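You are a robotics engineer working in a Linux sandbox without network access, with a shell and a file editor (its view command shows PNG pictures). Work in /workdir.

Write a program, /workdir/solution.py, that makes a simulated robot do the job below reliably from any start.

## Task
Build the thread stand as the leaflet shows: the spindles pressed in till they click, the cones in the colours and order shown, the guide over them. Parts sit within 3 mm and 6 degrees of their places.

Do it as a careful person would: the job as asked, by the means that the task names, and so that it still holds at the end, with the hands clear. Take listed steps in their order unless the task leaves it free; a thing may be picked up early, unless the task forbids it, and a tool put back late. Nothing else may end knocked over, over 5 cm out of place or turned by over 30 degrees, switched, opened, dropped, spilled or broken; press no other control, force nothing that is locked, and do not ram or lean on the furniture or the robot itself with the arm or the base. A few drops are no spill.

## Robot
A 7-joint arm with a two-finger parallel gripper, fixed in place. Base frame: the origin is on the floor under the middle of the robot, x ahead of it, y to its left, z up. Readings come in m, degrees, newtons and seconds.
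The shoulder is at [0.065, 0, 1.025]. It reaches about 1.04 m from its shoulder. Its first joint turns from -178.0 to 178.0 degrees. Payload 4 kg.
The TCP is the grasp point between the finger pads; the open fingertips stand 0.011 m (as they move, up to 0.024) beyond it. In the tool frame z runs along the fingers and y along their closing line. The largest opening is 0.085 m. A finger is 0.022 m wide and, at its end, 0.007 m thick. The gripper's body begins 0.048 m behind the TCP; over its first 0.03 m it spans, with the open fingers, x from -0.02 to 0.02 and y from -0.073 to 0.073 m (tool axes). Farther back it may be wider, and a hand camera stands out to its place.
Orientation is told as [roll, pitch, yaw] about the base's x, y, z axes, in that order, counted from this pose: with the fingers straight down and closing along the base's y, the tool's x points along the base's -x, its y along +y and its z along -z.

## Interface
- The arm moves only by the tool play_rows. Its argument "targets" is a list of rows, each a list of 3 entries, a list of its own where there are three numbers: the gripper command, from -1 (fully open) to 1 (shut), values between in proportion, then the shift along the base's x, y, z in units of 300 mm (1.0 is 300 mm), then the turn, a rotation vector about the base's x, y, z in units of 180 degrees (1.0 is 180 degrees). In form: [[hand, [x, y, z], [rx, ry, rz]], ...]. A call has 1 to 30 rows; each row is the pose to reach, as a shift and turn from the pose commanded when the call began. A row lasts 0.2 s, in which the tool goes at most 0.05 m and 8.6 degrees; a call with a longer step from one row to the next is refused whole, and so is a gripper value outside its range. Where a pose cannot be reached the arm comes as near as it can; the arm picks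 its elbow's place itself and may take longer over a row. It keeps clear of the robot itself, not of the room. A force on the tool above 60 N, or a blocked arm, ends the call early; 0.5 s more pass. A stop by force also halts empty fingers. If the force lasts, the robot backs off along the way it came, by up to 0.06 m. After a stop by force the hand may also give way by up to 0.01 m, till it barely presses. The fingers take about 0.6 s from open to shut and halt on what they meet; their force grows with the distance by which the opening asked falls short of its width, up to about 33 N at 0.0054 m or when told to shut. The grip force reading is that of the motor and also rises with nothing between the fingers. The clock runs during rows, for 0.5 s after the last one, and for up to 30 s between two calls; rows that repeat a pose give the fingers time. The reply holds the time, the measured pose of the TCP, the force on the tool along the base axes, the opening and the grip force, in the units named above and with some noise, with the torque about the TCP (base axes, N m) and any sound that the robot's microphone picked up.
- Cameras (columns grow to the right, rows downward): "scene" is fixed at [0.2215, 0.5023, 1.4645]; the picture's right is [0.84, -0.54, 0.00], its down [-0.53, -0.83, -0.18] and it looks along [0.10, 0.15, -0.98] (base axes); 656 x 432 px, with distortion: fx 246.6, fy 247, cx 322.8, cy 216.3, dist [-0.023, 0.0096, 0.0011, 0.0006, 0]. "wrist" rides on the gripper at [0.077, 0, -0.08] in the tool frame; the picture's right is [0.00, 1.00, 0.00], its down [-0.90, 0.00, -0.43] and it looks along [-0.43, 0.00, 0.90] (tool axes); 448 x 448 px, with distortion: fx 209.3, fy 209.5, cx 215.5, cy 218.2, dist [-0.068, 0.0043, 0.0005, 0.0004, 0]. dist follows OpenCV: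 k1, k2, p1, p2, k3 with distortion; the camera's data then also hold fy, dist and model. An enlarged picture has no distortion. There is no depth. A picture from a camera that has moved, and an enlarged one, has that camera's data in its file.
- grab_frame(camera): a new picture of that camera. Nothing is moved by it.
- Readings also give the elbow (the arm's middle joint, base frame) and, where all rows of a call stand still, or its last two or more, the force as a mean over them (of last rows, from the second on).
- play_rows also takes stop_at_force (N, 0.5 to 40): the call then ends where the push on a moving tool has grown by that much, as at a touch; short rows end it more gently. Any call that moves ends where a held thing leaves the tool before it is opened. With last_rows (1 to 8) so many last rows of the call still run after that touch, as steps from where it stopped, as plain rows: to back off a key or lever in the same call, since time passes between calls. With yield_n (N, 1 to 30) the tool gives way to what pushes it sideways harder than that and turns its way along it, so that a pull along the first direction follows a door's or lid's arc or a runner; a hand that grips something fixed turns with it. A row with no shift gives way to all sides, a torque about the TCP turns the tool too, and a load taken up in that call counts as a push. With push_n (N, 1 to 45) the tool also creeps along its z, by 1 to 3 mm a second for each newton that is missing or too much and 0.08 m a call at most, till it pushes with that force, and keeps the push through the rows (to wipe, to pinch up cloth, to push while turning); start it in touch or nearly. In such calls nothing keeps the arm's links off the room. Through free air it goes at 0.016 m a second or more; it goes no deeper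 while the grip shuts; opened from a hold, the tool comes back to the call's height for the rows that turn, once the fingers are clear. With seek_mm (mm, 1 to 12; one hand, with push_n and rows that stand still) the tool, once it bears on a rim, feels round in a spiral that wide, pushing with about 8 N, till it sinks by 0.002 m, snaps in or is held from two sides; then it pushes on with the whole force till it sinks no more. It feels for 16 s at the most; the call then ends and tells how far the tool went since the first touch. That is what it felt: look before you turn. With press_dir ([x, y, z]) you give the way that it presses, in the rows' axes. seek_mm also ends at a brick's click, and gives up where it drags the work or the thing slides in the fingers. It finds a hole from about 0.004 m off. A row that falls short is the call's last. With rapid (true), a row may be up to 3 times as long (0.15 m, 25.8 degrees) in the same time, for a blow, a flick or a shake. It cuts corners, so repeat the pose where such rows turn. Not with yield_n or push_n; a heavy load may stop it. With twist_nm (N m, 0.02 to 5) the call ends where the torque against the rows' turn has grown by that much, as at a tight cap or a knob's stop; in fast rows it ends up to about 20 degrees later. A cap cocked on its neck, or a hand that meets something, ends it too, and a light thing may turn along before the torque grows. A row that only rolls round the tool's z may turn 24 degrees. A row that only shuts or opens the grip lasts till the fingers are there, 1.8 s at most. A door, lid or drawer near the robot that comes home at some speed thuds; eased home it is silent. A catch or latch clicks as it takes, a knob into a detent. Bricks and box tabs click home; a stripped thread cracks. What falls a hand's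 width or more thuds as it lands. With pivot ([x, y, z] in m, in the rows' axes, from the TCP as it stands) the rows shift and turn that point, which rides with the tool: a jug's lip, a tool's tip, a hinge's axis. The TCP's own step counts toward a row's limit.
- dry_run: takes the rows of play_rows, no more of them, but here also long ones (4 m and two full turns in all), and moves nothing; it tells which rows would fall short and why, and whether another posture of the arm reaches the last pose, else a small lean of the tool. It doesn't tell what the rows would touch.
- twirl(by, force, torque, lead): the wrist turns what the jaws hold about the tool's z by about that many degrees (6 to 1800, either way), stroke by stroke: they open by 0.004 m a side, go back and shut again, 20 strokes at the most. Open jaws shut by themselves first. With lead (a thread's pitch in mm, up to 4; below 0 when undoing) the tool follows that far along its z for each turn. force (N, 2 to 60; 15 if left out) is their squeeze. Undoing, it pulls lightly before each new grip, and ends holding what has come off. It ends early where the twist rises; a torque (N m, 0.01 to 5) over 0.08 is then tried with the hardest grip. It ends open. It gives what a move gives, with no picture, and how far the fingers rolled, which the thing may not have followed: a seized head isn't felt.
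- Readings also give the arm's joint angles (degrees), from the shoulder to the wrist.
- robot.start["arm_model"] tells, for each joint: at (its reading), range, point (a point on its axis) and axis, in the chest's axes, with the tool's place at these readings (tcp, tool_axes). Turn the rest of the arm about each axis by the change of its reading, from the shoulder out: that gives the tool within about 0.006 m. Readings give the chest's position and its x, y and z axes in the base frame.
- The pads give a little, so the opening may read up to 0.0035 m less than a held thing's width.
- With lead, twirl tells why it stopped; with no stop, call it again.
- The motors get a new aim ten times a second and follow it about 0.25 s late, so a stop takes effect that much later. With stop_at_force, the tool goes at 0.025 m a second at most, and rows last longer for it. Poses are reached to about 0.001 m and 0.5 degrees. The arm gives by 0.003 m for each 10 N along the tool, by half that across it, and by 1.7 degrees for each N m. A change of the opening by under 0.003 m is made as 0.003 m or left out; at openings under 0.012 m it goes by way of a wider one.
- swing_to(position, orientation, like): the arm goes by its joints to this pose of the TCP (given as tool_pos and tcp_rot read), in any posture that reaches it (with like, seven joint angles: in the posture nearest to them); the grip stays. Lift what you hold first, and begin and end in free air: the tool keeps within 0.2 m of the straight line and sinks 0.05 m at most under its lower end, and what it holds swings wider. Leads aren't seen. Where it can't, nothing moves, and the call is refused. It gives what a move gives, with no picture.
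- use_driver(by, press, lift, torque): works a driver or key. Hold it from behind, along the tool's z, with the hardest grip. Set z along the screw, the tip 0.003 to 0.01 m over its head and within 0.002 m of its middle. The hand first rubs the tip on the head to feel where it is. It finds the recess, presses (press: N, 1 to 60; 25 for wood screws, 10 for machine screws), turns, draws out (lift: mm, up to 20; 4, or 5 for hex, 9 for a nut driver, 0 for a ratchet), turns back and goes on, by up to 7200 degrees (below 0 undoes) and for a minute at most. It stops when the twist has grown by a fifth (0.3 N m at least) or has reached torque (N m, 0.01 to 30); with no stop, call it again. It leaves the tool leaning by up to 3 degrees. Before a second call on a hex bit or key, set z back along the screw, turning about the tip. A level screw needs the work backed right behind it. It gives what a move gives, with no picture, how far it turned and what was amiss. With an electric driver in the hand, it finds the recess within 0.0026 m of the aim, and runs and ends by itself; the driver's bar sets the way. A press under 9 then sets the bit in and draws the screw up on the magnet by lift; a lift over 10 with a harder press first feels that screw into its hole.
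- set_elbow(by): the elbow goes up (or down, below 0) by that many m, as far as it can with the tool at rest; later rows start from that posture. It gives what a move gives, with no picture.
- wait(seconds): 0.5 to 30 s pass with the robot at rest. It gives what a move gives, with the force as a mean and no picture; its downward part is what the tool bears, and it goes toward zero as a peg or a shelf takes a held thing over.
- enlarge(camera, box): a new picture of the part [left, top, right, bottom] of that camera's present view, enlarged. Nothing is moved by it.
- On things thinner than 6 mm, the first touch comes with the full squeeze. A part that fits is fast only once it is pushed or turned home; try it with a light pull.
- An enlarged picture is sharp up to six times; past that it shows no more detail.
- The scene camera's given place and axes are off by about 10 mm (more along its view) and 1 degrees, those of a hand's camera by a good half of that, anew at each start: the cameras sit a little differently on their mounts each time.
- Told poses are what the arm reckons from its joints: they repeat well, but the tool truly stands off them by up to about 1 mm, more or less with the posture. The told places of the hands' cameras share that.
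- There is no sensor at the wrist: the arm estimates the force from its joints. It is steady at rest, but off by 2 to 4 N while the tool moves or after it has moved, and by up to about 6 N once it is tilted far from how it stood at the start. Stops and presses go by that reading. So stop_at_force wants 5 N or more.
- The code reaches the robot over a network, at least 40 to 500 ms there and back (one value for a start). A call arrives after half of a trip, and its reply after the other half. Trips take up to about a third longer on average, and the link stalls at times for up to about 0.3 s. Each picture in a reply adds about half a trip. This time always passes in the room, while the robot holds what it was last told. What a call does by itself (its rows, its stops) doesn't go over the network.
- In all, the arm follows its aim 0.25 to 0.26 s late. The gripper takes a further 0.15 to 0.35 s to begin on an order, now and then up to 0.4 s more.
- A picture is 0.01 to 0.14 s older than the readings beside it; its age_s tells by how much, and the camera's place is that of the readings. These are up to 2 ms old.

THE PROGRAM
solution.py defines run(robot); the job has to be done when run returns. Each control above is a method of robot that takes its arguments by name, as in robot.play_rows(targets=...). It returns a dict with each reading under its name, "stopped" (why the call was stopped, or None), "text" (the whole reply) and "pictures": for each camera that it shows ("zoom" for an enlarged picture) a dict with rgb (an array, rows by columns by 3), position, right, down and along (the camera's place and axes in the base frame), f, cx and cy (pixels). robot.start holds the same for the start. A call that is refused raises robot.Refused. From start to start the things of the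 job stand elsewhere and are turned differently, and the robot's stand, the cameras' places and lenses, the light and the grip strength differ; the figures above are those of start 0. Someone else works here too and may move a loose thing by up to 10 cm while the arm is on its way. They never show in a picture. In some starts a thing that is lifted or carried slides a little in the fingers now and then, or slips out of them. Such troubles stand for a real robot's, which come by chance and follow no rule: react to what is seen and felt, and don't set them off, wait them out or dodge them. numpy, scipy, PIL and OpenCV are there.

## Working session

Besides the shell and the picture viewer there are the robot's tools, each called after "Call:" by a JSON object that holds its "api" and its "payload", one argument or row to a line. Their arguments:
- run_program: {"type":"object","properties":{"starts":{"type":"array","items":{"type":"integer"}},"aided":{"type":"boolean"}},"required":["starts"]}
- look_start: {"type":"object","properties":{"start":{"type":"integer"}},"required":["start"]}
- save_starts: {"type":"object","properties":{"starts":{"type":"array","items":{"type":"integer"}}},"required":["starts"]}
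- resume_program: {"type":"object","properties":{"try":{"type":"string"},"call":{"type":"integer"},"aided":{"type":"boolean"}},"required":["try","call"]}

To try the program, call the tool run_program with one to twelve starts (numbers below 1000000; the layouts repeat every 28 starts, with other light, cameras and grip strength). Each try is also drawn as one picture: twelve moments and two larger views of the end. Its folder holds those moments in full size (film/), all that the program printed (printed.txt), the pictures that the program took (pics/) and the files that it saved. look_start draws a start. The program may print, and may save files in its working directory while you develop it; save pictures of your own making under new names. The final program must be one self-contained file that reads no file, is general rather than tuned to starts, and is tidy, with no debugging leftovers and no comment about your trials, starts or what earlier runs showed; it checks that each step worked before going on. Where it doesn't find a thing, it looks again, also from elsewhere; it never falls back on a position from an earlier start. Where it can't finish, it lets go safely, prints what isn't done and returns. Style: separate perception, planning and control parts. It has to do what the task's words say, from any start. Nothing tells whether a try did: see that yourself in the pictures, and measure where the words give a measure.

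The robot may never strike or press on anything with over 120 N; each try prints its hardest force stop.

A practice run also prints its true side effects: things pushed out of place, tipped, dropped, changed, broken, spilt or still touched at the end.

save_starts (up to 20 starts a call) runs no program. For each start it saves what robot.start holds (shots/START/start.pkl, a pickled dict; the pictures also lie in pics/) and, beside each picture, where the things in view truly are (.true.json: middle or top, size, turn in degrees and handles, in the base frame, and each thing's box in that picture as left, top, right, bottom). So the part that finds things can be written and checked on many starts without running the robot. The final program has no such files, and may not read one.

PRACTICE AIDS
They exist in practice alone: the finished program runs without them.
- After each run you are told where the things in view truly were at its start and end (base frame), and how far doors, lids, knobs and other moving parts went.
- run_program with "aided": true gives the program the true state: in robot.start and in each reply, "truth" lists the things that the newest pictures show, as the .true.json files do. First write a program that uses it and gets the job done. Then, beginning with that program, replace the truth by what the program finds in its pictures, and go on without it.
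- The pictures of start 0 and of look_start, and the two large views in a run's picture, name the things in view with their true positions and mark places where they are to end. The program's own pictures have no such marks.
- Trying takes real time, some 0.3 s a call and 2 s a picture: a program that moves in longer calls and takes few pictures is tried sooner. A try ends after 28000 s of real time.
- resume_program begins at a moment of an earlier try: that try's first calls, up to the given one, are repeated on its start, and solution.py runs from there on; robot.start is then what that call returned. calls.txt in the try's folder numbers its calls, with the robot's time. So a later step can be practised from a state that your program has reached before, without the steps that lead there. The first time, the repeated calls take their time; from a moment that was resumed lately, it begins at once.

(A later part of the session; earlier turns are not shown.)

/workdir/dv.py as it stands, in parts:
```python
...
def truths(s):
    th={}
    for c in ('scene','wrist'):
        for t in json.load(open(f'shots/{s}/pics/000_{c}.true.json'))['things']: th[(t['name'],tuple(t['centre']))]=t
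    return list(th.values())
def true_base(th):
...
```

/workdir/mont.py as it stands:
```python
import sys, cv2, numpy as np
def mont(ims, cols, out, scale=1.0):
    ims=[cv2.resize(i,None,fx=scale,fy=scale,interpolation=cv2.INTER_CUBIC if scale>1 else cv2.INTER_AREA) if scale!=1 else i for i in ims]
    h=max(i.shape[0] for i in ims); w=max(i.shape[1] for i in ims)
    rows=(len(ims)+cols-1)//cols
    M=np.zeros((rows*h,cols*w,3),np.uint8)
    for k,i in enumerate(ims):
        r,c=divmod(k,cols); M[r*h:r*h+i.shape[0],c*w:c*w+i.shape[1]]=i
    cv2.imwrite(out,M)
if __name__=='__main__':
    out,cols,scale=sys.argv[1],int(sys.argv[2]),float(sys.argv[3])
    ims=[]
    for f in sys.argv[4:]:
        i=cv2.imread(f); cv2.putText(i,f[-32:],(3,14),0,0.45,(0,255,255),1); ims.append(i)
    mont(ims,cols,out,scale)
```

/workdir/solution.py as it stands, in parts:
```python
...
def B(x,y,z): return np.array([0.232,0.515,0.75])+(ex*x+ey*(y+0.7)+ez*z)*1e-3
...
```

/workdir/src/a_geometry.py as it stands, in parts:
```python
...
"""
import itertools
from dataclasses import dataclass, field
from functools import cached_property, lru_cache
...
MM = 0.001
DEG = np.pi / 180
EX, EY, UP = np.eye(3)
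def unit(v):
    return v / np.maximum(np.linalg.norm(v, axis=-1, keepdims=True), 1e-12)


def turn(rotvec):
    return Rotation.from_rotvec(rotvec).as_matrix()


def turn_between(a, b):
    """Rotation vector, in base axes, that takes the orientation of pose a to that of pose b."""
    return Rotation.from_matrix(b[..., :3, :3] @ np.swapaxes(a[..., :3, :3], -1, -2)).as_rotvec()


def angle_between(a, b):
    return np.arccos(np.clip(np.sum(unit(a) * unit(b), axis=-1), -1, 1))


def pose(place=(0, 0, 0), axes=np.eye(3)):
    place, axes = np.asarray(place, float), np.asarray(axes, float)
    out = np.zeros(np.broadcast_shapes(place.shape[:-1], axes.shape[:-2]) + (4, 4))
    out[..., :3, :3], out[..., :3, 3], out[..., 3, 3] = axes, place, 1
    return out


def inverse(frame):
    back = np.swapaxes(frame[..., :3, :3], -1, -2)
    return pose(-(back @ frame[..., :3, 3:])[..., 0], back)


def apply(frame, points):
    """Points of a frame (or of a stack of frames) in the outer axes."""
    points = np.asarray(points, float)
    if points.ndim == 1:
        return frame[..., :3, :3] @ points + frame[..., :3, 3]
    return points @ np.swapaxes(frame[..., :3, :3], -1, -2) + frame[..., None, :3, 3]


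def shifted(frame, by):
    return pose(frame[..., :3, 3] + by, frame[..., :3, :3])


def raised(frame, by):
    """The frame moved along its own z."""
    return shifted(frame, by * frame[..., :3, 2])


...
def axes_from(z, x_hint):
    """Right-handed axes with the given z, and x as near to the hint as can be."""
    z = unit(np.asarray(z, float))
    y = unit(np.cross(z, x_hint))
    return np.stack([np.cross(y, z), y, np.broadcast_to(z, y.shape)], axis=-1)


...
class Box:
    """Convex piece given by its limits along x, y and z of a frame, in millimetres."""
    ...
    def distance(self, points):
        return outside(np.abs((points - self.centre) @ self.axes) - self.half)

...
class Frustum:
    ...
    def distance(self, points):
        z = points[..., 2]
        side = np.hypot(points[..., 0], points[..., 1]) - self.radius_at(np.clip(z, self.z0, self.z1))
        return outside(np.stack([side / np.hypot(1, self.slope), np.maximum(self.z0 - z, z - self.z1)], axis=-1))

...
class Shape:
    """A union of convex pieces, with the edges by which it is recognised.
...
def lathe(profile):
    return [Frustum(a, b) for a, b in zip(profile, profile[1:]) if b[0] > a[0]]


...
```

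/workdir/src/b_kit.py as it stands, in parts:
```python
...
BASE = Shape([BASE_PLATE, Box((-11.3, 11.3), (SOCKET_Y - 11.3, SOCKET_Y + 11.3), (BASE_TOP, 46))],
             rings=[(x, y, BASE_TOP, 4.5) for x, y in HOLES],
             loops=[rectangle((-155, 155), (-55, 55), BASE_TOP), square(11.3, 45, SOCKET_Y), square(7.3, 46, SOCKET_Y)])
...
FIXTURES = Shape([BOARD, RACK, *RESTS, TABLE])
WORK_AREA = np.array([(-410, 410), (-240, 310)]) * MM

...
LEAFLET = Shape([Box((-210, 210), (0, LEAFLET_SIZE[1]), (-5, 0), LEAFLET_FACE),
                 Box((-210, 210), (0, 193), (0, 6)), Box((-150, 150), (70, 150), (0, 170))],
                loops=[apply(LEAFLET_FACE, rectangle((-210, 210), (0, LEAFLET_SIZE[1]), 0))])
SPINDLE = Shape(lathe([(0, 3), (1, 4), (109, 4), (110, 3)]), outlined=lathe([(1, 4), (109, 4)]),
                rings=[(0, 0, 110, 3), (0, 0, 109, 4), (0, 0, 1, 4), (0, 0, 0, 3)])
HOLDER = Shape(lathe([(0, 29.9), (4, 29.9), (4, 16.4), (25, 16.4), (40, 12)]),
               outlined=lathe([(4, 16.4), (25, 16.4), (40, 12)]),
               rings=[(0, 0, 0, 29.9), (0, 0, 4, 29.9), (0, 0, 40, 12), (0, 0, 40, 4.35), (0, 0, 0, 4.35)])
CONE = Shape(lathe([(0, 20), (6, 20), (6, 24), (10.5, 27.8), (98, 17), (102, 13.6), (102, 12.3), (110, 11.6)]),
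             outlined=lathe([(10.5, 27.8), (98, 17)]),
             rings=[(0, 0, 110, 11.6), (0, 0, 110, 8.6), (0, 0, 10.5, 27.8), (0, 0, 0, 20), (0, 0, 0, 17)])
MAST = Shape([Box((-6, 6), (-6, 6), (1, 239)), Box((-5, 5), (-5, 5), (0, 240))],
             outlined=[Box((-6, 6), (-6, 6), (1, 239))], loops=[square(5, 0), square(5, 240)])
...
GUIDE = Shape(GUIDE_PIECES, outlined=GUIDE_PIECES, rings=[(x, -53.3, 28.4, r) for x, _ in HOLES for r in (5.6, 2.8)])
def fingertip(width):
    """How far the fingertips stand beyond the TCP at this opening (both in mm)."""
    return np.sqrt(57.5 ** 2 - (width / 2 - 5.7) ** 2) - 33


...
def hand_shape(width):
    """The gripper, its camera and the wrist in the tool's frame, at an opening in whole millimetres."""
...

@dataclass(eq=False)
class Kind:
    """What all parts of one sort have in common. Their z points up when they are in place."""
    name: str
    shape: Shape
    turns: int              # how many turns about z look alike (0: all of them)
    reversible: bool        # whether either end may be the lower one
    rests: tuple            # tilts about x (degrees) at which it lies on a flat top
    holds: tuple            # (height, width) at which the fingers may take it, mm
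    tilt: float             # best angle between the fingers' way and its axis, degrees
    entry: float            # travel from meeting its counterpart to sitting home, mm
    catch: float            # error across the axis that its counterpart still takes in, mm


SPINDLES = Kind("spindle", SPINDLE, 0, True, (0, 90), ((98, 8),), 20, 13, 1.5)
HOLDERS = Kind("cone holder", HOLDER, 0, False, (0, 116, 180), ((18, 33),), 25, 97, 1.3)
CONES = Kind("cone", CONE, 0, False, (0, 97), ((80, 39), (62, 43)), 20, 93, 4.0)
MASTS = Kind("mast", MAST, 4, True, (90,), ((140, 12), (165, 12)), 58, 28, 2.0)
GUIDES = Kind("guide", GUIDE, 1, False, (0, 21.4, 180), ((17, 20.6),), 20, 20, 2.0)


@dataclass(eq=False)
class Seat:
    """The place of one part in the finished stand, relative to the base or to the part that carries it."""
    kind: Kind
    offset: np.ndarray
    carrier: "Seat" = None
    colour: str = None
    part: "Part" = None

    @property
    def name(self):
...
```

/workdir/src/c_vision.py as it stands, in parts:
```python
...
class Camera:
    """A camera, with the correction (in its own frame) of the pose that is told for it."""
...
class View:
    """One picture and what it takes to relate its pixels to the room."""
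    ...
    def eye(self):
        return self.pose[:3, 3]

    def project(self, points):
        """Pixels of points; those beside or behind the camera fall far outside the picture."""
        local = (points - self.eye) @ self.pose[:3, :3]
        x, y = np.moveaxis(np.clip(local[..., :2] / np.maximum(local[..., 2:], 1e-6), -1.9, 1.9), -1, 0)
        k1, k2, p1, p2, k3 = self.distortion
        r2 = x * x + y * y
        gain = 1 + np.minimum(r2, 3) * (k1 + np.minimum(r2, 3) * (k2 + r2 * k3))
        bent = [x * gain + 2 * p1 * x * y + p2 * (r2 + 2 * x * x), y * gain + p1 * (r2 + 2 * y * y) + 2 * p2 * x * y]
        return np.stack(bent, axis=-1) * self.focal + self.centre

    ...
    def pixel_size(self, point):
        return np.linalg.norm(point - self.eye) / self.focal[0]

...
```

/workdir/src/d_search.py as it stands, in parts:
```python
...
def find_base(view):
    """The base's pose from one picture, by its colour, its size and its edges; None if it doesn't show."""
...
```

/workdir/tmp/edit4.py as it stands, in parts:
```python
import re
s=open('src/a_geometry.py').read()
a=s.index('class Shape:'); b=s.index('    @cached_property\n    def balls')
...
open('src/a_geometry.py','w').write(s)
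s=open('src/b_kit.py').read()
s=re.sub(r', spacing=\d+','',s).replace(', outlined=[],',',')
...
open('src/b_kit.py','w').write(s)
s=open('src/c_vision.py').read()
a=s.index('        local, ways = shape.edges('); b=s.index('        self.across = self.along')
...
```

```bash
cd /workdir && cat > tmp/edit5.py <<'E'
s=open('src/a_geometry.py').read()
s=s.replace("import itertools\n","import copy\nimport itertools\n")
s=s.replace('''    return Rotation.from_rotvec(rotvec).as_matrix()
''','''    rotvec = np.array(rotvec, float)
    return Rotation.from_rotvec(rotvec.reshape(-1, 3)).as_matrix().reshape(rotvec.shape + (3,))
''')
open('src/a_geometry.py','w').write(s)
s=open('src/c_vision.py').read()
s=s.replace('''    def project(self, points):''','''    def carried(self, tool, hand=None):
        """This view as if the tool that bears the camera had stood at another pose."""
        other = copy.copy(self)
        other.told, other.tool = tool @ inverse(self.tool) @ self.told, tool
        other.covers = [(hand or self.covers[0][0], tool)]
        return other

    def project(self, points):''')
open('src/c_vision.py','w').write(s)
s=open('src/b_kit.py').read()
s=s.replace('''WORK_AREA =''','''HEADROOM = Shape([Box((-450, 450), (-240, 330), (-10, 290))])
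WORK_AREA =''')
s=s.replace('''    tilt: float             # best''','''    bites: tuple            # how far the fingertips may pass its axis when they come from the side, mm
    tilt: float             # best''')
s=s.replace('''    catch: float            # error across the axis that its counterpart still takes in, mm
''','''    detail: float           # finest pixel that helps to measure it, mm
''')
a=s.index('SPINDLES = Kind'); b=s.index('@dataclass(eq=False)\nclass Seat')
s=s[:a]+'''SPINDLES = Kind("spindle", SPINDLE, 0, True, (0, 90), ((98, 8),), (20, 2.6), 18, 13, 0.12)
HOLDERS = Kind("cone holder", HOLDER, 0, False, (0, 116, 180), ((22, 33),), (20,), 28, 97, 0.25)
CONES = Kind("cone", CONE, 0, False, (0, 97), ((80, 41), (62, 45)), (20,), 20, 93, 0.6)
MASTS = Kind("mast", MAST, 4, True, (90,), ((140, 12), (165, 12)), (10.5, 4.3), 58, 28, 0.2)
GUIDES = Kind("guide", GUIDE, 1, False, (0, 21.4, 180), ((18, 21),), (20,), 20, 20, 0.3)


'''+s[b:]
s+='''

@dataclass
class World:
    """What is known of the things on the table."""
    board: np.ndarray
    base: np.ndarray
    leaflet: np.ndarray = None
    parts: list = field(default_factory=list)
    seats: list = field(default_factory=list)
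    surveyed: bool = False

    def fixtures(self):
        return [(FIXTURES, self.board), (BASE, self.base)]

    def things(self, *without):
        """Everything that stands on the table, as (shape, pose); room for the unknown where it is not yet surveyed."""
        if self.leaflet is None:
            return [(HEADROOM, self.board)]
        unknown = [] if self.surveyed else [(HEADROOM, shifted(self.board, -UP * 160 * MM))]
        return [(LEAFLET, self.leaflet), *unknown] + [(p.kind.shape, p.pose) for p in self.parts if p not in without]

    def bodies(self, *without):
        return self.fixtures() + self.things(*without)

    def loose(self):
        return [part for part in self.parts if all(seat.part is not part for seat in self.seats)]

    def place_of(self, seat):
        return (self.base if seat.carrier is None else seat.carrier.part.pose) @ seat.offset
'''
open('src/b_kit.py','w').write(s)
E
python3 tmp/edit5.py
cat > src/e_planning.py <<'E'
from d_search import *  # LINK

# ======================================================================================================
# Planning
# ======================================================================================================

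DOWNWARD = np.diag([1.0, -1.0, -1.0])    # tool axes with the fingers down and the camera toward +x
ROW_SHIFT, ROW_TURN = 46 * MM, 8 * DEG   # longest step of a row
HOVER = 70 * MM                          # how far the hand stands back along its fingers to look at a part
GAP = 12 * MM                            # room kept in transit
OPEN_TO_TAKE, OPEN_TO_LEAVE = 20, 13     # opening beyond a part's width, mm


class Kinematics:
    """The arm's joints, after the model that the robot gives."""

    def __init__(self, start):
        model = start["arm_model"]
        chest = pose(start["chest position"], np.transpose(start["chest axes"]))
        self.zero, self.limits = np.radians(model["at"]), np.radians(model["range"])
        self.limits[3, 0] += 10 * DEG
        self.points, self.axes = apply(chest, model["point"]), unit(np.array(model["axis"]) @ chest[:3, :3].T)
        self.tool = chest @ pose(model["tcp"], np.transpose(model["tool_axes"]))
        self.shoulder = self.points[1]
        self.upper, self.fore, self.hand = np.linalg.norm(
            np.diff([*self.points[1::2], self.tool[:3, 3]], axis=0), axis=1)

    def forward(self, joints):
        """The tool's pose, and a point and the direction of each joint's axis."""
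        turns = turn(self.axes * (joints - self.zero)[:, None])
        steps = pose(self.points - (turns @ self.points[..., None])[..., 0], turns)
        links = np.array(list(itertools.accumulate(steps, np.matmul)))
        points, axes = (links[:, :3, :3] @ np.stack([self.points, self.axes])[..., None])[..., 0]
        return links[-1] @ self.tool, points + links[:, :3, 3], axes

    def toward(self, joints, target):
        """The least change of the joints that brings the tool to a nearby target, to first order."""
        tool, points, axes = self.forward(joints)
        rates = np.c_[np.cross(axes, tool[:3, 3] - points), 0.3 * axes].T
        error = np.r_[target[:3, 3] - tool[:3, 3], 0.3 * turn_between(tool, target)]
        return rates.T @ np.linalg.solve(rates @ rates.T + 1e-5 * np.eye(6), error)

    def follow(self, joints, tools):
        """The joints along closely spaced tool poses; None if they come near a limit or have to swerve."""
        path = []
        for tool in tools:
            step = self.toward(joints, tool)
            joints = joints + step
            joints = joints + self.toward(joints, tool)
            room = np.minimum(joints - self.limits[:, 0], self.limits[:, 1] - joints)
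            if room.min() < 6 * DEG or np.abs(step).max() > 28 * DEG:
                return None
            path.append(joints)
        return np.array(path)

    def posture(self, tool):
        """Joints for a tool pose with the elbow high, as the arm comes to it from straight ahead."""
        way = tool[:3, 3] - self.shoulder
        joints = np.r_[np.arctan2(way[1], way[0]), np.radians([15, 0, 95, 0, 50, 0])]
        path = self.follow(joints, self.sweep([self.forward(joints)[0], tool]))
        return None if path is None else path[-1]

    def links(self, joints):
        """Balls (x, y, z, radius) along the forearm and the upper arm's lower end."""
        points = self.forward(joints)[1]
        return np.c_[points[3] + (points[5] - points[3]) * np.linspace(0, 1, 6)[:, None], np.full(6, 60 * MM)]

    def bearing(self, tools):
        """Tool poses as place, lean of the fingers from straight down (x, y), and the camera's heading, unwrapped
        such that a blend of two bearings never rolls the camera past the robot, where the last joint ends."""
        way = tools[..., :3, 2]
        lean = unit(np.cross(-UP, way)) * angle_between(-UP, way)[..., None]
        front = (turn(-lean) @ tools[..., :3, :1])[..., 0]
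        out = tools[..., :3, 3] - self.shoulder
        outward = np.arctan2(out[..., 1], out[..., 0])
        roll = (np.arctan2(front[..., 1], front[..., 0]) - outward + np.pi) % (2 * np.pi) - np.pi
        return np.concatenate([tools[..., :3, 3], lean[..., :2], (outward + roll)[..., None]], axis=-1), roll

    def sweep(self, stops, eased=False, pace=1.0):
        """Tool poses, a row apart, through the given ones (the first left out); eased ones start and end gently."""
        poses = []
        for a, b in itertools.pairwise(self.bearing(np.array(stops))[0]):
            rows = max(np.linalg.norm((b - a)[:3]) / (ROW_SHIFT * pace), np.linalg.norm((b - a)[3:]) / ROW_TURN)
            count = int(np.ceil(1.5 * rows + 0.6 if eased else rows + 1e-6))
            shares = np.arange(1, count + 1)[:, None] / count
            mix = a + (b - a) * (shares ** 2 * (3 - 2 * shares) if eased else shares)
            poses.append(pose(mix[:, :3], turn(mix[:, 3:] * (1, 1, 0)) @ turn(mix[:, 3:] * UP) @ DOWNWARD))
        return np.concatenate(poses)

    def strain(self, tools):
        """How awkward tool poses are for the arm: about 0 at ease, 1 and more near its limits, infinite beyond."""
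        ray = tools[..., :3, 3] - self.hand * tools[..., :3, 2] - self.shoulder
        reach = np.linalg.norm(ray, axis=-1)
        dip = np.arccos(np.clip((self.fore ** 2 + reach ** 2 - self.upper ** 2) / (2 * self.fore * reach), -1, 1))
        forearm = (turn(unit(np.cross(UP, ray)) * dip[..., None]) @ ray[..., None])[..., 0]
        bend, roll = angle_between(forearm, tools[..., :3, 2]), np.abs(self.bearing(tools)[1])
        full = self.upper + self.fore
        shares = np.stack([(reach - 0.88 * full) / (0.105 * full), (0.40 - reach) / 0.12, (bend / DEG - 80) / 30,
                           (0.30 - np.hypot(ray[..., 0], ray[..., 1])) / 0.14, (roll / DEG - 60) / 108])
        cost = 1.5 * (np.maximum(shares, 0) ** 2).sum(0) + np.maximum(1 - bend / (25 * DEG), 0) + 0.1 * roll
        return np.where(shares.max(0) < 1, cost, np.inf)


def clearance(balls, frames, bodies, enough=30 * MM):
    """For each frame, the least distance of its balls from the bodies (capped at `enough`)."""
    points = apply(frames, balls[:, :3])
    least = np.full(points.shape[:-1], enough)
    radii = np.broadcast_to(balls[:, 3], least.shape)
    flat = points.reshape(-1, 3)
    low, high, reach = flat.min(0), flat.max(0), enough + balls[:, 3].max()
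    for shape, frame in bodies:
        corners = apply(frame, shape.corners)
        if (corners.min(0) > high + reach).any() or (corners.max(0) < low - reach).any():
            continue
        near = ((points > corners.min(0) - (enough + radii)[..., None])
                & (points < corners.max(0) + (enough + radii)[..., None])).all(-1)
        if near.any():
            least[near] = np.minimum(least[near], shape.distance(apply(inverse(frame), points[near])) - radii[near])
    return least.min(-1)


@dataclass
class Load:
    """What moves with the tool: the hand at an opening (mm), and perhaps a part at a pose in the tool's frame."""
    width: float
    part: Part = None
    held: np.ndarray = None

    @property
    def balls(self):
        balls = hand_shape(int(round(self.width))).balls
        if self.part is None:
            return balls
        carried = self.part.kind.shape.balls
        return np.vstack([balls, np.c_[apply(self.held, carried[:, :3]), carried[:, 3]]])


@dataclass
class Grip:
    """A way to hold a part: the tool's pose in the part's frame, the part's width there (mm), and a demerit."""
    tool: np.ndarray
    width: float
    cost: float = 0.0


@lru_cache(maxsize=None)
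def grips_for(kind):
    """All grips in which nothing but the pads touches the part, the best first."""
    grips = []
    tilts = kind.tilt + np.r_[-180:-20:12, -18:19:6, 28:120:10]
    for (rank, (height, width)), tilt, bite in itertools.product(enumerate(kind.holds), tilts * DEG, kind.bites):
        sine, cosine = max(abs(np.sin(tilt)), 1e-6), abs(np.cos(tilt))
        overlap = min(12, (bite - 11 * cosine) / sine)
        if abs(tilt) > 130 * DEG or bite < 8 * sine * cosine or overlap < -9 or (overlap == 12 and bite < 12):
            continue
        axes = turn(-EY * tilt) @ DOWNWARD
        tool = turn_about_z(90 * DEG) @ raised(pose(UP * height * MM, axes), (overlap - fingertip(width)) * MM)
        if clearance(hand_shape(width + 4).balls, tool, [(kind.shape, np.eye(4))]) > 0.4 * MM:
            awkward = abs(tilt / DEG - kind.tilt) / 25 + (tilt < -10 * DEG)
            grips.append(Grip(tool, width, awkward + 0.7 * rank + 3 * (bite < max(kind.bites))))
    return sorted(grips, key=lambda grip: grip.cost)


def turn_about_z(angle):
    return pose(axes=turn(np.multiply.outer(angle, UP)))


def likenesses(kind, either_end=False):
    """The turns in its own frame after which a part looks the same."""
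    count = kind.turns or 24
    turns = turn_about_z(np.arange(count) * 2 * np.pi / count)
    if either_end and kind.reversible:
        return np.concatenate([turns, pose(2 * kind.shape.middle, turn(EX * np.pi)) @ turns])
    return turns


class Planner:
    """Chooses grips, viewpoints and ways for the arm among the known things."""

    def __init__(self, kinematics, world):
        self.arm, self.world = kinematics, world
        column = Shape(lathe([(-1000, 130), (60, 130)]))
        self.robot_body = [(column, pose(kinematics.shoulder * (0, 0, 1)))]

    def route(self, joints, start, goal, load):
        """A free way from one tool pose to another, as its stops and the joints at its end; None if there is none."""
        bodies = self.world.bodies(load.part) + self.robot_body
        balls = load.balls
        at_ends = min(clearance(balls, np.array([start, goal]), bodies).min() - 1.5 * MM, GAP)
        cruise = self.world.board[2, 3] + (55 if load.part else 130) * MM
        far = np.linalg.norm((goal - start)[:2, 3]) > 80 * MM
        for stops in self.detours(start, goal):
            sweeps = [self.arm.sweep(pair, pace=0.35) for pair in itertools.pairwise(stops)]
            level = np.concatenate(sweeps[1:-1] or sweeps)
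            if far and len(stops) > 2 and apply(level, balls[:, :3])[..., 2].min() < cruise:
                continue
            if (far and len(stops) == 2) or clearance(balls, level, bodies).min() < (GAP if far else at_ends):
                continue
            if clearance(balls, np.concatenate([sweeps[0], sweeps[-1]]), bodies).min() < at_ends:
                continue
            path = self.follow(joints, stops)
            if path is not None:
                return stops, path[-1]
        return None

    def detours(self, start, goal):
        """Ways to try: straight, then up, across and down at growing heights, with or without a bend."""
        yield [start, goal]
        bearings = self.arm.bearing(np.array([start, goal]))[0]
        middle = self.arm.sweep([start, goal], pace=0.2)
        middle = middle[len(middle) // 2]
        toward_board = self.world.board[:3, 1] * -70 * MM
        outward = unit((middle[:3, 3] - self.arm.shoulder) * (1, 1, 0)) * 110 * MM
        for rise, bend in sorted(itertools.product(np.r_[0:120:20, 120:330:40] * MM, range(4)),
                                 key=lambda way: way[0] + 70 * MM * (way[1] > 0)):
            level = bearings[:, 2].max() + rise
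            over = [shifted(tool, UP * (level - tool[2, 3])) for tool in (start, middle, goal)]
            via = [shifted(over[1], (toward_board, outward, -outward)[bend - 1])] if bend else []
            stops = [start, over[0], *via, over[2], goal]
            if np.isfinite(self.arm.strain(np.array(stops[1:-1]))).all() or rise == 0:
                yield stops

    def follow(self, joints, stops):
        """The joints along straight moves through the stops, if the arm gets there with its links clear."""
        path = self.arm.follow(joints, self.arm.sweep(stops))
        if path is None:
            return None
        links = np.vstack([self.arm.links(joints) for joints in path[::-2]])
        return path if clearance(links, np.eye(4), self.world.bodies()) > GAP else None

    def viewpoints(self, aim, eye, roll, mount):
        """Tool poses, best first, from which the camera looks at a point from about the given place.

        roll: wished heading of the camera's side of the hand, counted from the way out from the robot.
        mount: the camera's pose in the tool's frame.
        """
        swerves = np.array(list(itertools.product(np.r_[-36:37:12] * DEG, repeat=2)))
        swerves, spins, scales = (np.array(a) for a in zip(*itertools.product(
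            swerves, np.arange(18) * 20 * DEG, (1.0, 0.85, 1.15))))
        axes = axes_from(aim - eye, EX) @ turn(np.c_[swerves, 0 * spins]) @ turn(spins[:, None] * UP)
        places = aim - axes[..., 2] * np.linalg.norm(aim - eye) * scales[:, None]
        tools = pose(places, axes @ turn(EX * -13 * DEG)) @ inverse(mount)
        cost = (self.arm.strain(tools) + (swerves ** 2).sum(1) / (18 * DEG) ** 2 + 5 * np.abs(scales - 1)
                + ((self.arm.bearing(tools)[1] - roll) / (40 * DEG)) ** 2)
        tools = tools[np.argsort(cost)[:min(200, np.isfinite(cost).sum())]]
        if not len(tools):
            return tools
        return tools[clearance(Load(85).balls, tools, self.world.bodies() + self.robot_body) > 1.5 * GAP]

    def stances(self, grip, frames, part, opening, lift):
        """Tool poses that hold a part at the frames by a grip, and a demerit for each (infinite: impossible).

        The hand has to come and go along its fingers at the opening, and to move by `lift` while it holds.
        """
        tools = frames @ grip.tool
        backed = np.stack([raised(tools, -back) for back in np.linspace(0, HOVER, 4)], axis=1)
        lifted = np.stack([shifted(tools, lift * share) for share in (0, 0.15, 0.5, 1)], axis=1)
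        cost = np.max([self.arm.strain(poses) for poses in (tools, backed[:, -1], lifted[:, -1])], axis=0)
        for bodies, wanted, weight in ((self.world.fixtures(), 4 * MM, 0.6),
                                       (self.world.things(part) + self.robot_body, 12 * MM, 5.0)):
            for width, poses in ((grip.width + opening, backed), (grip.width, lifted)):
                open_ = np.flatnonzero(np.isfinite(cost))
                if len(open_):
                    room = clearance(Load(width).balls, poses[open_], bodies, wanted).min(1)
                    cost[open_] += np.where(room > 0.25 * wanted, weight * (1 - room / wanted) ** 2, np.inf)
        return tools, cost

    def takings(self, grip, part, frame):
        frames = frame @ likenesses(part.kind, either_end=True)
        return (frames, *self.stances(grip, frames, part, OPEN_TO_TAKE, UP * 45 * MM))

    def leavings(self, grip, part, frame, entry):
        frames = frame @ likenesses(part.kind)
        return (frames, *self.stances(grip, frames, part, OPEN_TO_LEAVE, UP * (entry + 2 * GAP)))

    def transfers(self, part, start, goal, entry):
        """Ways to take a part at one pose and leave it at another, the best first."""
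        found = []
        for grip in grips_for(part.kind):
            if len(found) > 20 and grip.cost > min(way.cost for way in found) + 0.8:
                break
            sources, takes, take_costs = self.takings(grip, part, start)
            if not np.isfinite(take_costs).any():
                continue
            _, leaves, leave_costs = self.leavings(grip, part, goal, entry)
            for i, k in itertools.product(np.argsort(take_costs)[:4], np.argsort(leave_costs)[:3]):
                swing = np.linalg.norm(np.diff(self.arm.bearing(np.array([takes[i], leaves[k]]))[0][:, 3:], axis=0))
                cost = grip.cost + take_costs[i] + leave_costs[k] + 0.15 * swing
                if np.isfinite(cost):
                    found.append(Transfer(grip, sources[i], takes[i], leaves[k], entry, cost))
        return sorted(found, key=lambda way: way.cost)

    def rehearse(self, joints, tool, part, way):
        """Whether the arm, from these joints, can carry out the whole of a transfer."""
        hover, lifted = raised(way.take, -HOVER), shifted(way.take, UP * 45 * MM)
        coming = self.route(joints, tool, hover, Load(way.grip.width + OPEN_TO_TAKE))
        taking = coming and self.follow(coming[1], [hover, way.take, lifted])
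        load = Load(way.grip.width, part, inverse(way.grip.tool))
        return taking is not None and self.delivers(taking[-1], lifted, way.leave, way.entry, load)

    def delivers(self, joints, tool, leave, entry, load):
        above = shifted(leave, UP * (entry + 1.5 * GAP))
        going = self.route(joints, tool, above, load)
        return going is not None and self.follow(going[1], [above, leave, raised(leave, -HOVER)]) is not None


@dataclass
class Transfer:
    """A grip, the part's pose as the grip has it, the tool poses of taking and leaving, and the last straight travel."""
    grip: Grip
    source: np.ndarray
    take: np.ndarray
    leave: np.ndarray
    entry: float
    cost: float
E
cat > src/f_control.py <<'E'
from e_planning import *  # LINK

# ======================================================================================================
# Control
# ======================================================================================================

READ_AXES = np.diag([-1.0, 1.0, -1.0])   # the tool's axes where its orientation reads 0, 0, 0
FULL_WIDTH = 85


class Setback(Exception):
    """A step didn't work out, and can be tried again after a new look."""


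class Arm:
    """Moves the tool and the fingers, and keeps the latest readings."""

    def __init__(self, robot):
        self.robot, self.kinematics = robot, Kinematics(robot.start)
        self.note(robot.start)
        self.aim, self.fingers = self.pose, 1 - 2 * min(self.width / FULL_WIDTH, 1)

    def note(self, reply):
        axes = Rotation.from_euler("xyz", reply["tcp_rot"], degrees=True).as_matrix() @ READ_AXES
        self.pose, self.joints = pose(reply["tool_pos"], axes), np.radians(reply["joint angles"])
        self.width, self.force = reply["width"] / MM, np.array(reply["wrist_force"])
        self.stopped, self.heard = reply["stopped"], str(reply.get("heard") or "")

    def play(self, tools, **options):
        """Runs through tool poses that are a row apart. Returns whether it got to the last one without a stop."""
        for first in range(0, len(tools), 30):
            batch = tools[first:first + 30]
            shifts, turns = (batch[:, :3, 3] - self.aim[:3, 3]) / 0.3, turn_between(self.aim, batch) / np.pi
            rows = [[float(self.fingers), shift.tolist(), turn_.tolist()] for shift, turn_ in zip(shifts, turns)]
            self.note(self.robot.play_rows(targets=rows, **options))
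            self.aim = self.pose if self.stopped else batch[-1]
            if self.stopped:
                return False
        return True

    def move(self, stops, pace=1.0):
        """Goes through the stops in free air and comes to rest."""
        stops = [self.aim, *stops]
        stops = stops[:1] + [b for a, b in itertools.pairwise(stops) if np.abs(a - b).max() > 1e-5]
        tools = self.kinematics.sweep(stops, eased=True, pace=pace) if len(stops) > 1 else np.array(stops)
        arrived = self.play(np.concatenate([tools, tools[-1:]]))
        miss = np.linalg.norm((self.pose - self.aim)[:3, 3])
        if miss > 1.2 * MM or np.linalg.norm(turn_between(self.pose, self.aim)) > 0.5 * DEG:
            self.aim = self.pose
        if not arrived or miss > 10 * MM:
            raise Setback(f"the arm was held up ({self.stopped})")

    def settle_at(self, tool):
        """Brings the measured pose to a nearby one, whatever it differs by from the commanded pose."""
        for _ in range(3):
            self.move([pose(tool[:3, 3] + (self.aim - self.pose)[:3, 3],
                            turn(turn_between(self.pose, tool)) @ self.aim[:3, :3])], pace=0.5)
            if np.linalg.norm((self.pose - tool)[:3, 3]) < 0.3 * MM:
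                break

    def feel(self, way, depths, force):
        """Goes straight through the depths along a direction. Returns whether it met nothing on the way."""
        return self.play(shifted(self.aim, np.multiply.outer(depths, way)), stop_at_force=force)

    def shift(self, by):
        """A short straight step, in touch or not."""
        return self.play(np.array([shifted(self.aim, by)] * 2))

    def open_to(self, width):
        self.fingers = 1 - 2 * min(width / FULL_WIDTH, 1)
        self.play(self.aim[None])

    def shut(self):
        self.fingers = 1
        self.play(np.array([self.aim] * 2))

    def swing(self, tool, joints):
        """Goes by the joints to a pose and a posture."""
        angles = Rotation.from_matrix(tool[:3, :3] @ READ_AXES).as_euler("xyz", degrees=True)
        try:
            self.note(self.robot.swing_to(position=tool[:3, 3].tolist(), orientation=angles.tolist(),
                                          like=np.degrees(joints).tolist()))
        except self.robot.Refused as refusal:
            raise Setback(f"the arm can't change its posture ({refusal})") from refusal
        self.aim = self.pose


class Eyes:
    """Takes pictures with the hand's camera and the fixed one."""

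    def __init__(self, robot, arm):
        self.robot, self.arm, self.camera = robot, arm, Camera()
        self.first = View(robot.start["pictures"]["wrist"], self.camera, arm.pose, self.hand())

    @property
    def mount(self):
        """The hand camera's pose in the tool's frame."""
        return inverse(self.first.tool) @ self.first.pose

    def hand(self):
        return hand_shape(int(round(self.arm.width)))

    def from_pose(self, tool):
        """A stand-in for the view from a tool pose, to tell what it would show."""
        return self.first.carried(tool, self.hand())

    def view(self, reply):
        view = View(*reply["pictures"].values(), self.camera)
        view.tool = view.told @ inverse(self.first.told) @ self.first.tool
        view.covers = [(self.hand(), view.tool)]
        return view

    def look(self):
        return self.view(self.robot.grab_frame(camera="wrist"))

    def look_closely(self, points, detail=0.0):
        """An enlarged picture that holds the points, with pixels no finer than `detail` (m) there."""
        view = self.from_pose(self.arm.pose)
        pixels = np.clip(view.project(points), 0, view.size)
        finest = detail / view.pixel_size(points.mean(0)) * view.size.min()
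        side = int(np.clip(max(np.ptp(pixels, axis=0).max() + 24, finest), view.size.min() / 5.5, view.size.min()))
        corner = np.clip((pixels.min(0) + pixels.max(0) - side) / 2, 0, view.size - side).astype(int)
        return self.view(self.robot.enlarge(camera="wrist", box=[*corner.tolist(), *(corner + side).tolist()]))

    def look_from_above(self):
        return View(self.robot.grab_frame(camera="scene")["pictures"]["scene"], Camera())
E
python3 --version; cat > tmp/t5.py <<'E'
from dv import *
from f_control import *
for k in (SPINDLES,HOLDERS,CONES,MASTS,GUIDES):
    t=time.time(); g=grips_for(k); print(k.name,len(g),len(k.shape.balls),[(round(np.degrees(np.arctan2(x.tool[1,2],-x.tool[2,2]))),round(x.cost,1)) for x in g],round(time.time()-t,2))
print(len(hand_shape(40).balls))
d=pickle.load(open('shots/0/start.pkl','rb')); K=Kinematics(d); print(K.upper,K.fore,K.hand,K.forward(np.radians(d['joint angles']))[0])
E
./py tmp/t5.py
```

```text
Python 3.13.15
spindle 34 50 [(18, np.float64(0.0)), (12, np.float64(0.2)), (24, np.float64(0.2)), (30, np.float64(0.5)), (6, np.float64(0.5)), (0, np.float64(0.7)), (36, np.float64(0.7)), (-6, np.float64(1.0)), (46, np.float64(1.1)), (56, np.float64(1.5)), (66, np.float64(1.9)), (76, np.float64(2.3)), (-18, np.float64(2.4)), (86, np.float64(2.7)), (-30, np.float64(2.9)), (96, np.float64(3.1)), (-42, np.float64(3.4)), (106, np.float64(3.5)), (-54, np.float64(3.9)), (116, np.float64(3.9)), (126, np.float64(4.3)), (-66, np.float64(4.4)), (-78, np.float64(4.8)), (-90, np.float64(5.3)), (76, np.float64(5.3)), (86, np.float64(5.7)), (-102, np.float64(5.8)), (96, np.float64(6.1)), (-114, np.float64(6.3)), (106, np.float64(6.5)), (-126, np.float64(6.8)), (-78, np.float64(7.8)), (-90, np.float64(8.3)), (-102, np.float64(8.8))] 0.01
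cone holder 21 60 [(28, np.float64(0.0)), (22, np.float64(0.2)), (34, np.float64(0.2)), (16, np.float64(0.5)), (40, np.float64(0.5)), (10, np.float64(0.7)), (46, np.float64(0.7)), (4, np.float64(1.0)), (56, np.float64(1.1)), (-8, np.float64(1.4)), (66, np.float64(1.5)), (76, np.float64(1.9)), (86, np.float64(2.3)), (96, np.float64(2.7)), (-20, np.float64(2.9)), (-32, np.float64(3.4)), (-44, np.float64(3.9)), (-56, np.float64(4.4)), (-68, np.float64(4.8)), (-80, np.float64(5.3)), (-92, np.float64(5.8))] 0.01
cone 54 104 [(20, np.float64(0.0)), (14, np.float64(0.2)), (26, np.float64(0.2)), (8, np.float64(0.5)), (32, np.float64(0.5)), (20, np.float64(0.7)), (2, np.float64(0.7)), (38, np.float64(0.7)), (14, np.float64(0.9)), (26, np.float64(0.9)), (-4, np.float64(1.0)), (48, np.float64(1.1)), (8, np.float64(1.2)), (32, np.float64(1.2)), (2, np.float64(1.4)), (38, np.float64(1.4)), (58, np.float64(1.5)), (-4, np.float64(1.7)), (48, np.float64(1.8)), (68, np.float64(1.9)), (58, np.float64(2.2)), (78, np.float64(2.3)), (-16, np.float64(2.4)), (68, np.float64(2.6)), (88, np.float64(2.7)), (-28, np.float64(2.9)), (78, np.float64(3.0)), (98, np.float64(3.1)), (-16, np.float64(3.1)), (-40, np.float64(3.4)), (88, np.float64(3.4)), (108, np.float64(3.5)), (-28, np.float64(3.6)), (98, np.float64(3.8)), (-52, np.float64(3.9)), (118, np.float64(3.9)), (-40, np.float64(4.1)), (108, np.float64(4.2)), (128, np.float64(4.3)), (-64, np.float64(4.4)), (-52, np.float64(4.6)), (118, np.float64(4.6)), (-76, np.float64(4.8)), (128, np.float64(5.0)), (-64, np.float64(5.1)), (-88, np.float64(5.3)), (-76, np.float64(5.5)), (-100, np.float64(5.8)), (-88, np.float64(6.0)), (-112, np.float64(6.3)), (-100, np.float64(6.5)), (-124, np.float64(6.8)), (-112, np.float64(7.0)), (-124, np.float64(7.5))] 0.03
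mast 89 60 [(58, np.float64(0.0)), (52, np.float64(0.2)), (64, np.float64(0.2)), (46, np.float64(0.5)), (70, np.float64(0.5)), (58, np.float64(0.7)), (40, np.float64(0.7)), (76, np.float64(0.7)), (52, np.float64(0.9)), (64, np.float64(0.9)), (34, np.float64(1.0)), (86, np.float64(1.1)), (46, np.float64(1.2)), (70, np.float64(1.2)), (40, np.float64(1.4)), (76, np.float64(1.4)), (22, np.float64(1.4)), (96, np.float64(1.5)), (34, np.float64(1.7)), (86, np.float64(1.8)), (106, np.float64(1.9)), (22, np.float64(2.1)), (96, np.float64(2.2)), (116, np.float64(2.3)), (10, np.float64(2.6)), (106, np.float64(2.6)), (126, np.float64(2.7)), (58, np.float64(3.0)), (116, np.float64(3.0)), (52, np.float64(3.2)), (64, np.float64(3.2)), (126, np.float64(3.4)), (46, np.float64(3.5)), (70, np.float64(3.5)), (58, np.float64(3.7)), (40, np.float64(3.7)), (76, np.float64(3.7)), (52, np.float64(3.9)), (64, np.float64(3.9)), (34, np.float64(4.0)), (86, np.float64(4.1)), (46, np.float64(4.2)), (70, np.float64(4.2)), (-26, np.float64(4.4)), (40, np.float64(4.4)), (76, np.float64(4.4)), (96, np.float64(4.5)), (34, np.float64(4.7)), (86, np.float64(4.8)), (-38, np.float64(4.8)), (106, np.float64(4.9)), (-26, np.float64(5.1)), (96, np.float64(5.2)), (-50, np.float64(5.3)), (116, np.float64(5.3)), (-38, np.float64(5.5)), (106, np.float64(5.6)), (126, np.float64(5.7)), (-62, np.float64(5.8)), (-50, np.float64(6.0)), (116, np.float64(6.0)), (-74, np.float64(6.3)), (126, np.float64(6.4)), (-62, np.float64(6.5)), (-86, np.float64(6.8)), (-74, np.float64(7.0)), (-98, np.float64(7.2)), (-86, np.float64(7.5)), (-110, np.float64(7.7)), (-38, np.float64(7.8)), (-98, np.float64(7.9)), (-122, np.float64(8.2)), (-50, np.float64(8.3)), (-110, np.float64(8.4)), (-38, np.float64(8.5)), (-62, np.float64(8.8)), (-122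, np.float64(8.9)), (-50, np.float64(9.0)), (-74, np.float64(9.3)), (-62, np.float64(9.5)), (-86, np.float64(9.8)), (-74, np.float64(10.0)), (-98, np.float64(10.2)), (-86, np.float64(10.5)), (-110, np.float64(10.7)), (-98, np.float64(10.9)), (-122, np.float64(11.2)), (-110, np.float64(11.4)), (-122, np.float64(11.9))] 0.02
guide 21 98 [(20, np.float64(0.0)), (14, np.float64(0.2)), (26, np.float64(0.2)), (8, np.float64(0.5)), (32, np.float64(0.5)), (2, np.float64(0.7)), (38, np.float64(0.7)), (-4, np.float64(1.0)), (48, np.float64(1.1)), (-16, np.float64(2.4)), (-28, np.float64(2.9)), (-40, np.float64(3.4)), (-52, np.float64(3.9)), (118, np.float64(3.9)), (128, np.float64(4.3)), (-64, np.float64(4.4)), (-76, np.float64(4.8)), (-88, np.float64(5.3)), (-100, np.float64(5.8)), (-112, np.float64(6.3)), (-124, np.float64(6.8))] 0.01
320
0.4207218849716455 0.3144048741541798 0.3095003231016602 [[-1.   -0.   -0.   -0.04]
 [-0.    1.    0.    0.46]
 [ 0.    0.   -1.    1.02]
 [ 0.    0.    0.    1.  ]]
```

```bash
cd /workdir && cat > src/g_job.py <<'E'
from f_control import *  # LINK

# ======================================================================================================
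# The job
# ======================================================================================================

# Viewpoints in the base's frame: the point looked at and the camera's place (mm), and the hand's roll (degrees).
FIRST_LOOKS = [((0, -30, 0), (0, -70, 440), 0), ((30, 110, 90), (30, -190, 420), 0)]
SIDE_LOOKS = [((-190, -40, 20), (-270, -70, 340), 60), ((170, -50, 0), (260, -90, 300), -70),
              ((0, -70, 0), (150, -200, 240), 0)]


class Job:
    def __init__(self, robot):
        self.arm = Arm(robot)
        self.eyes = Eyes(robot, self.arm)
        self.world = self.planner = None

    def go_look(self, aim, eye, roll):
        for tool in self.planner.viewpoints(aim, eye, roll, self.eyes.mount)[:12]:
            way = self.planner.route(self.arm.joints, self.arm.aim, tool, Load(self.arm.width))
            if way:
                self.arm.move(way[0][1:])
                return self.eyes.look()
        return None

    def looks(self, stations):
        for aim, eye, roll in stations:
            view = self.go_look(*apply(self.world.board, np.array([aim, eye]) * MM), roll * DEG)
            if view:
                yield view
E
cat > harness.py <<'E'
import pickle as _pk, time as _tm, traceback as _tb
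class Logged:
    def __init__(s,robot):
        s._r=robot; s.start=robot.start; s.Refused=robot.Refused; s.log=[]; s.t0=_tm.time()
    def __getattr__(s,name):
        def call(**kw):
            o=getattr(s._r,name)(**kw); s.log.append((name,kw,o,_tm.time()-s.t0)); return o
        return call
    def save(s): _pk.dump((dict(s.start),s.log),open('log.pkl','wb'))
_run=run
def run(robot):
    r=Logged(robot)
    try: _run(r)
    except Exception: print(_tb.format_exc())
    finally:
        r.save(); print('calls',len(r.log),'real %.0f'%(_tm.time()-r.t0),'sim',max([o.get('time_s',0) for _,_,o,_ in r.log]+[0]))
E
cat > build.py <<'E'
import sys,glob,re
parts=[open(f).read() for f in sorted(glob.glob('/workdir/src/[a-z]_*.py'))]
text='\n\n'.join(re.sub(r'^from \w+ import \*  # LINK\n\n*','',p,flags=re.M) for p in parts)
for extra in sys.argv[1:]: text+='\n\n'+open(extra).read()
open('/workdir/solution.py','w').write(text); compile(text,'solution.py','exec'); print(len(text.splitlines()),'lines')
E
cat > tmp/run_survey.py <<'E'
def run(robot):
    job=Job(robot)
    base=find_base(View(robot.start['pictures']['scene'],Camera()))
    w=job.world=World(base,base); job.planner=Planner(job.arm.kinematics,w)
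    views=list(job.looks(FIRST_LOOKS))
    w.leaflet=base@pose([.03,.088,-.01])
    job.eyes.look_closely(apply(w.leaflet@LEAFLET_FACE,np.array([[-220,0,0],[220,0,0],[220,280,0],[-220,280,0]])*MM))
    job.eyes.look_closely(apply(w.leaflet@LEAFLET_FACE,np.array([[-30,0,0],[240,0,0],[240,140,0],[-30,140,0]])*MM))
    views+=list(job.looks(SIDE_LOOKS))
    print(len(views),np.degrees(job.arm.joints).round())
E
cat > fake.py <<'E'
from dv import *
from g_job import *
class Fake:
    """kinematics only"""
    class Refused(Exception): pass
    def __init__(s,start):
        s.start=start; s.K=Kinematics(start); s.q=np.radians(start['joint angles']); s.aim=s.K.forward(s.q)[0]; s.w=0.085; s.t=0; s.qs=[]
        s.off=np.array(start['tool_pos'])-s.aim[:3,3]
    def reply(s):
        T=s.K.forward(s.q)[0]
        return dict(tool_pos=T[:3,3]+s.off,tcp_rot=Rotation.from_matrix(T[:3,:3]@READ_AXES).as_euler('xyz',degrees=True),width=s.w,wrist_force=[0,0,0],stopped=None,**{'joint angles':np.degrees(s.q)})
    def play_rows(s,targets,**kw):
        last=s.aim
        for h,d,r in targets:
            T=pose(s.aim[:3,3]+np.array(d)*.3,turn(np.array(r)*np.pi)@s.aim[:3,:3])
            assert np.linalg.norm((T-last)[:3,3])<0.05 and np.linalg.norm(turn_between(last,T))<8.6*DEG,(np.linalg.norm((T-last)[:3,3]),np.linalg.norm(turn_between(last,T))/DEG)
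            for _ in range(3): s.q=s.q+s.K.toward(s.q,T)
            s.qs.append(s.q); last=T; s.t+=.2; s.w=0.085*(1-h)/2
        s.aim=last; s.t+=.6
        return s.reply()
    def swing_to(s,position,orientation,like):
        s.t+=np.abs(np.degrees(s.q)-like).max()/20+1; s.q=np.radians(like); s.aim=s.K.forward(s.q)[0]; return s.reply()
    def grab_frame(s,camera): return dict(pictures={camera:s.start['pictures'][camera]})
    def enlarge(s,camera,box): return s.grab_frame(camera)
E
cat > tmp/t6.py <<'E'
from fake import *
for s in range(28):
    d=pickle.load(open(f'shots/{s}/start.pkl','rb')); B=true_base(truths(s)); r=Fake(d); job=Job(r)
    w=job.world=World(B,B); job.planner=Planner(job.arm.kinematics,w); t=time.time(); out=[]
    for k,st in enumerate(FIRST_LOOKS+SIDE_LOOKS):
        if k==2: w.leaflet=B@pose([.03,.088,-.01])
        n=len(list(job.looks([st]))); C=inverse(B)@job.arm.pose@job.eyes.mount
        out.append(f"{(C[:3,3]*1e3).round().astype(int)}{round(job.arm.kinematics.bearing(job.arm.pose)[1]/DEG)}" if n else 'FAIL')
    print(s,*out,'t %.0f cpu %.1f'%(r.t,time.time()-t))
E
./py tmp/t6.py
```

```text
0 [  0 -70 440]-1 [ -25 -128  463]9 [-220 -118  341]68 [260 -90 300]-63 [  68 -120  300]2 t 26 cpu 0.2
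1 [  0 -70 440]-11 [ -25 -128  463]-1 [-270  -70  340]34 [260 -90 300]-72 [ 175 -119  308]6 t 25 cpu 0.2
2 [  0 -70 440]8 [ -25 -128  463]-4 [-220 -118  341]57 [260 -90 300]-77 [ 128 -176  317]-8 t 25 cpu 0.2
3 [  0 -70 440]1 [ -25 -128  463]-11 [-220 -118  341]51 [260 -90 300]-63 [ 176 -119  308]-7 t 24 cpu 0.2
4 [  0 -70 440]11 [ -25 -128  463]-2 [-270  -70  340]53 [260 -90 300]-71 [ 175 -119  308]6 t 25 cpu 0.2
5 [  0 -70 440]10 [ -25 -128  463]-2 [-270  -70  340]52 [260 -90 300]-71 [ 175 -119  308]6 t 26 cpu 0.2
6 [  0 -70 440]6 [ -25 -128  463]-6 [-220 -118  341]54 [260 -90 300]-77 [ 111 -162  276]35 t 28 cpu 0.2
7 [  0 -70 440]4 [ -25 -128  463]-9 [-270  -70  340]48 [260 -90 300]-77 [ 175 -119  308]-1 t 25 cpu 0.2
8 [  0 -70 440]-6 [ -25 -128  463]5 [-220 -118  341]65 [260 -90 300]-70 [ 176 -119  308]8 t 25 cpu 0.2
9 [  0 -70 440]11 [ -25 -128  463]-1 [-270  -70  340]34 [260 -90 300]-72 [ 175 -119  308]6 t 24 cpu 0.2
10 [  0 -70 440]10 [ -25 -128  463]-3 [-270  -70  340]52 [260 -90 300]-71 [ 175 -119  308]6 t 25 cpu 0.2
11 [  0 -70 440]6 [ -25 -128  463]-6 [-220 -118  341]54 [260 -90 300]-57 [ 175 -119  308]-1 t 24 cpu 0.2
12 [  0 -70 440]-1 [ -25 -128  463]10 [-220 -118  341]48 [260 -90 300]-63 [  68 -120  300]2 t 24 cpu 0.2
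13 [  0 -70 440]10 [ -25 -128  463]-3 [-270  -70  340]52 [260 -90 300]-71 [ 175 -119  308]6 t 25 cpu 0.2
14 [  0 -70 440]-4 [ -25 -128  463]6 [-270  -70  340]42 [260 -90 300]-64 [108 -72 292]8 t 24 cpu 0.2
15 [  0 -70 440]4 [ -25 -128  463]-9 [-270  -70  340]48 [260 -90 300]-57 [ 175 -119  308]-2 t 23 cpu 0.2
16 [  0 -70 440]-4 [ -25 -128  463]7 [-220 -118  341]66 [260 -90 300]-64 [108 -72 292]9 t 26 cpu 0.2
17 [  0 -70 440]1 [ -25 -128  463]-11 [-220 -118  341]51 [260 -90 300]-63 [ 175 -119  309]-7 t 24 cpu 0.2
18 [  0 -70 440]-4 [ -25 -128  463]7 [-220 -118  341]47 [260 -90 300]-68 [ 175 -119  308]10 t 24 cpu 0.2
19 [  0 -70 440]8 [ -25 -128  463]-4 [-220 -118  340]57 [260 -90 300]-77 [ 128 -176  317]-8 t 25 cpu 0.2
20 [  0 -70 440]10 [ -25 -128  463]-2 [-270  -70  340]53 [260 -90 300]-71 [ 175 -119  308]6 t 25 cpu 0.2
21 [  0 -70 440]-11 [ -25 -128  463]-1 [-270  -70  340]34 [260 -90 300]-72 [ 175 -119  308]6 t 24 cpu 0.2
22 [  0 -70 440]6 [ 30  -9 450]5 [-270   -1  339]50 [260 -90 300]-63 [ 161 -138  258]13 t 24 cpu 0.2
23 [  0 -70 440]10 [ -25 -128  463]-3 [-270  -70  340]52 [260 -90 300]-71 [ 175 -119  308]6 t 25 cpu 0.2
24 [  0 -70 440]8 [ -25 -128  463]-4 [-220 -118  341]57 [260 -90 300]-77 [ 128 -176  317]-8 t 25 cpu 0.2
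25 [  0 -70 440]8 [ -25 -128  463]-4 [-220 -118  340]57 [260 -90 300]-77 [ 128 -176  317]-8 t 25 cpu 0.2
26 [  0 -70 440]8 [ -25 -128  463]-4 [-220 -118  341]57 [260 -90 300]-77 [ 128 -176  317]-8 t 25 cpu 0.2
27 [  0 -70 440]4 [ -25 -128  463]-8 [-270  -70  340]48 [260 -90 300]-57 [ 175 -119  308]-1 t 23 cpu 0.2
```

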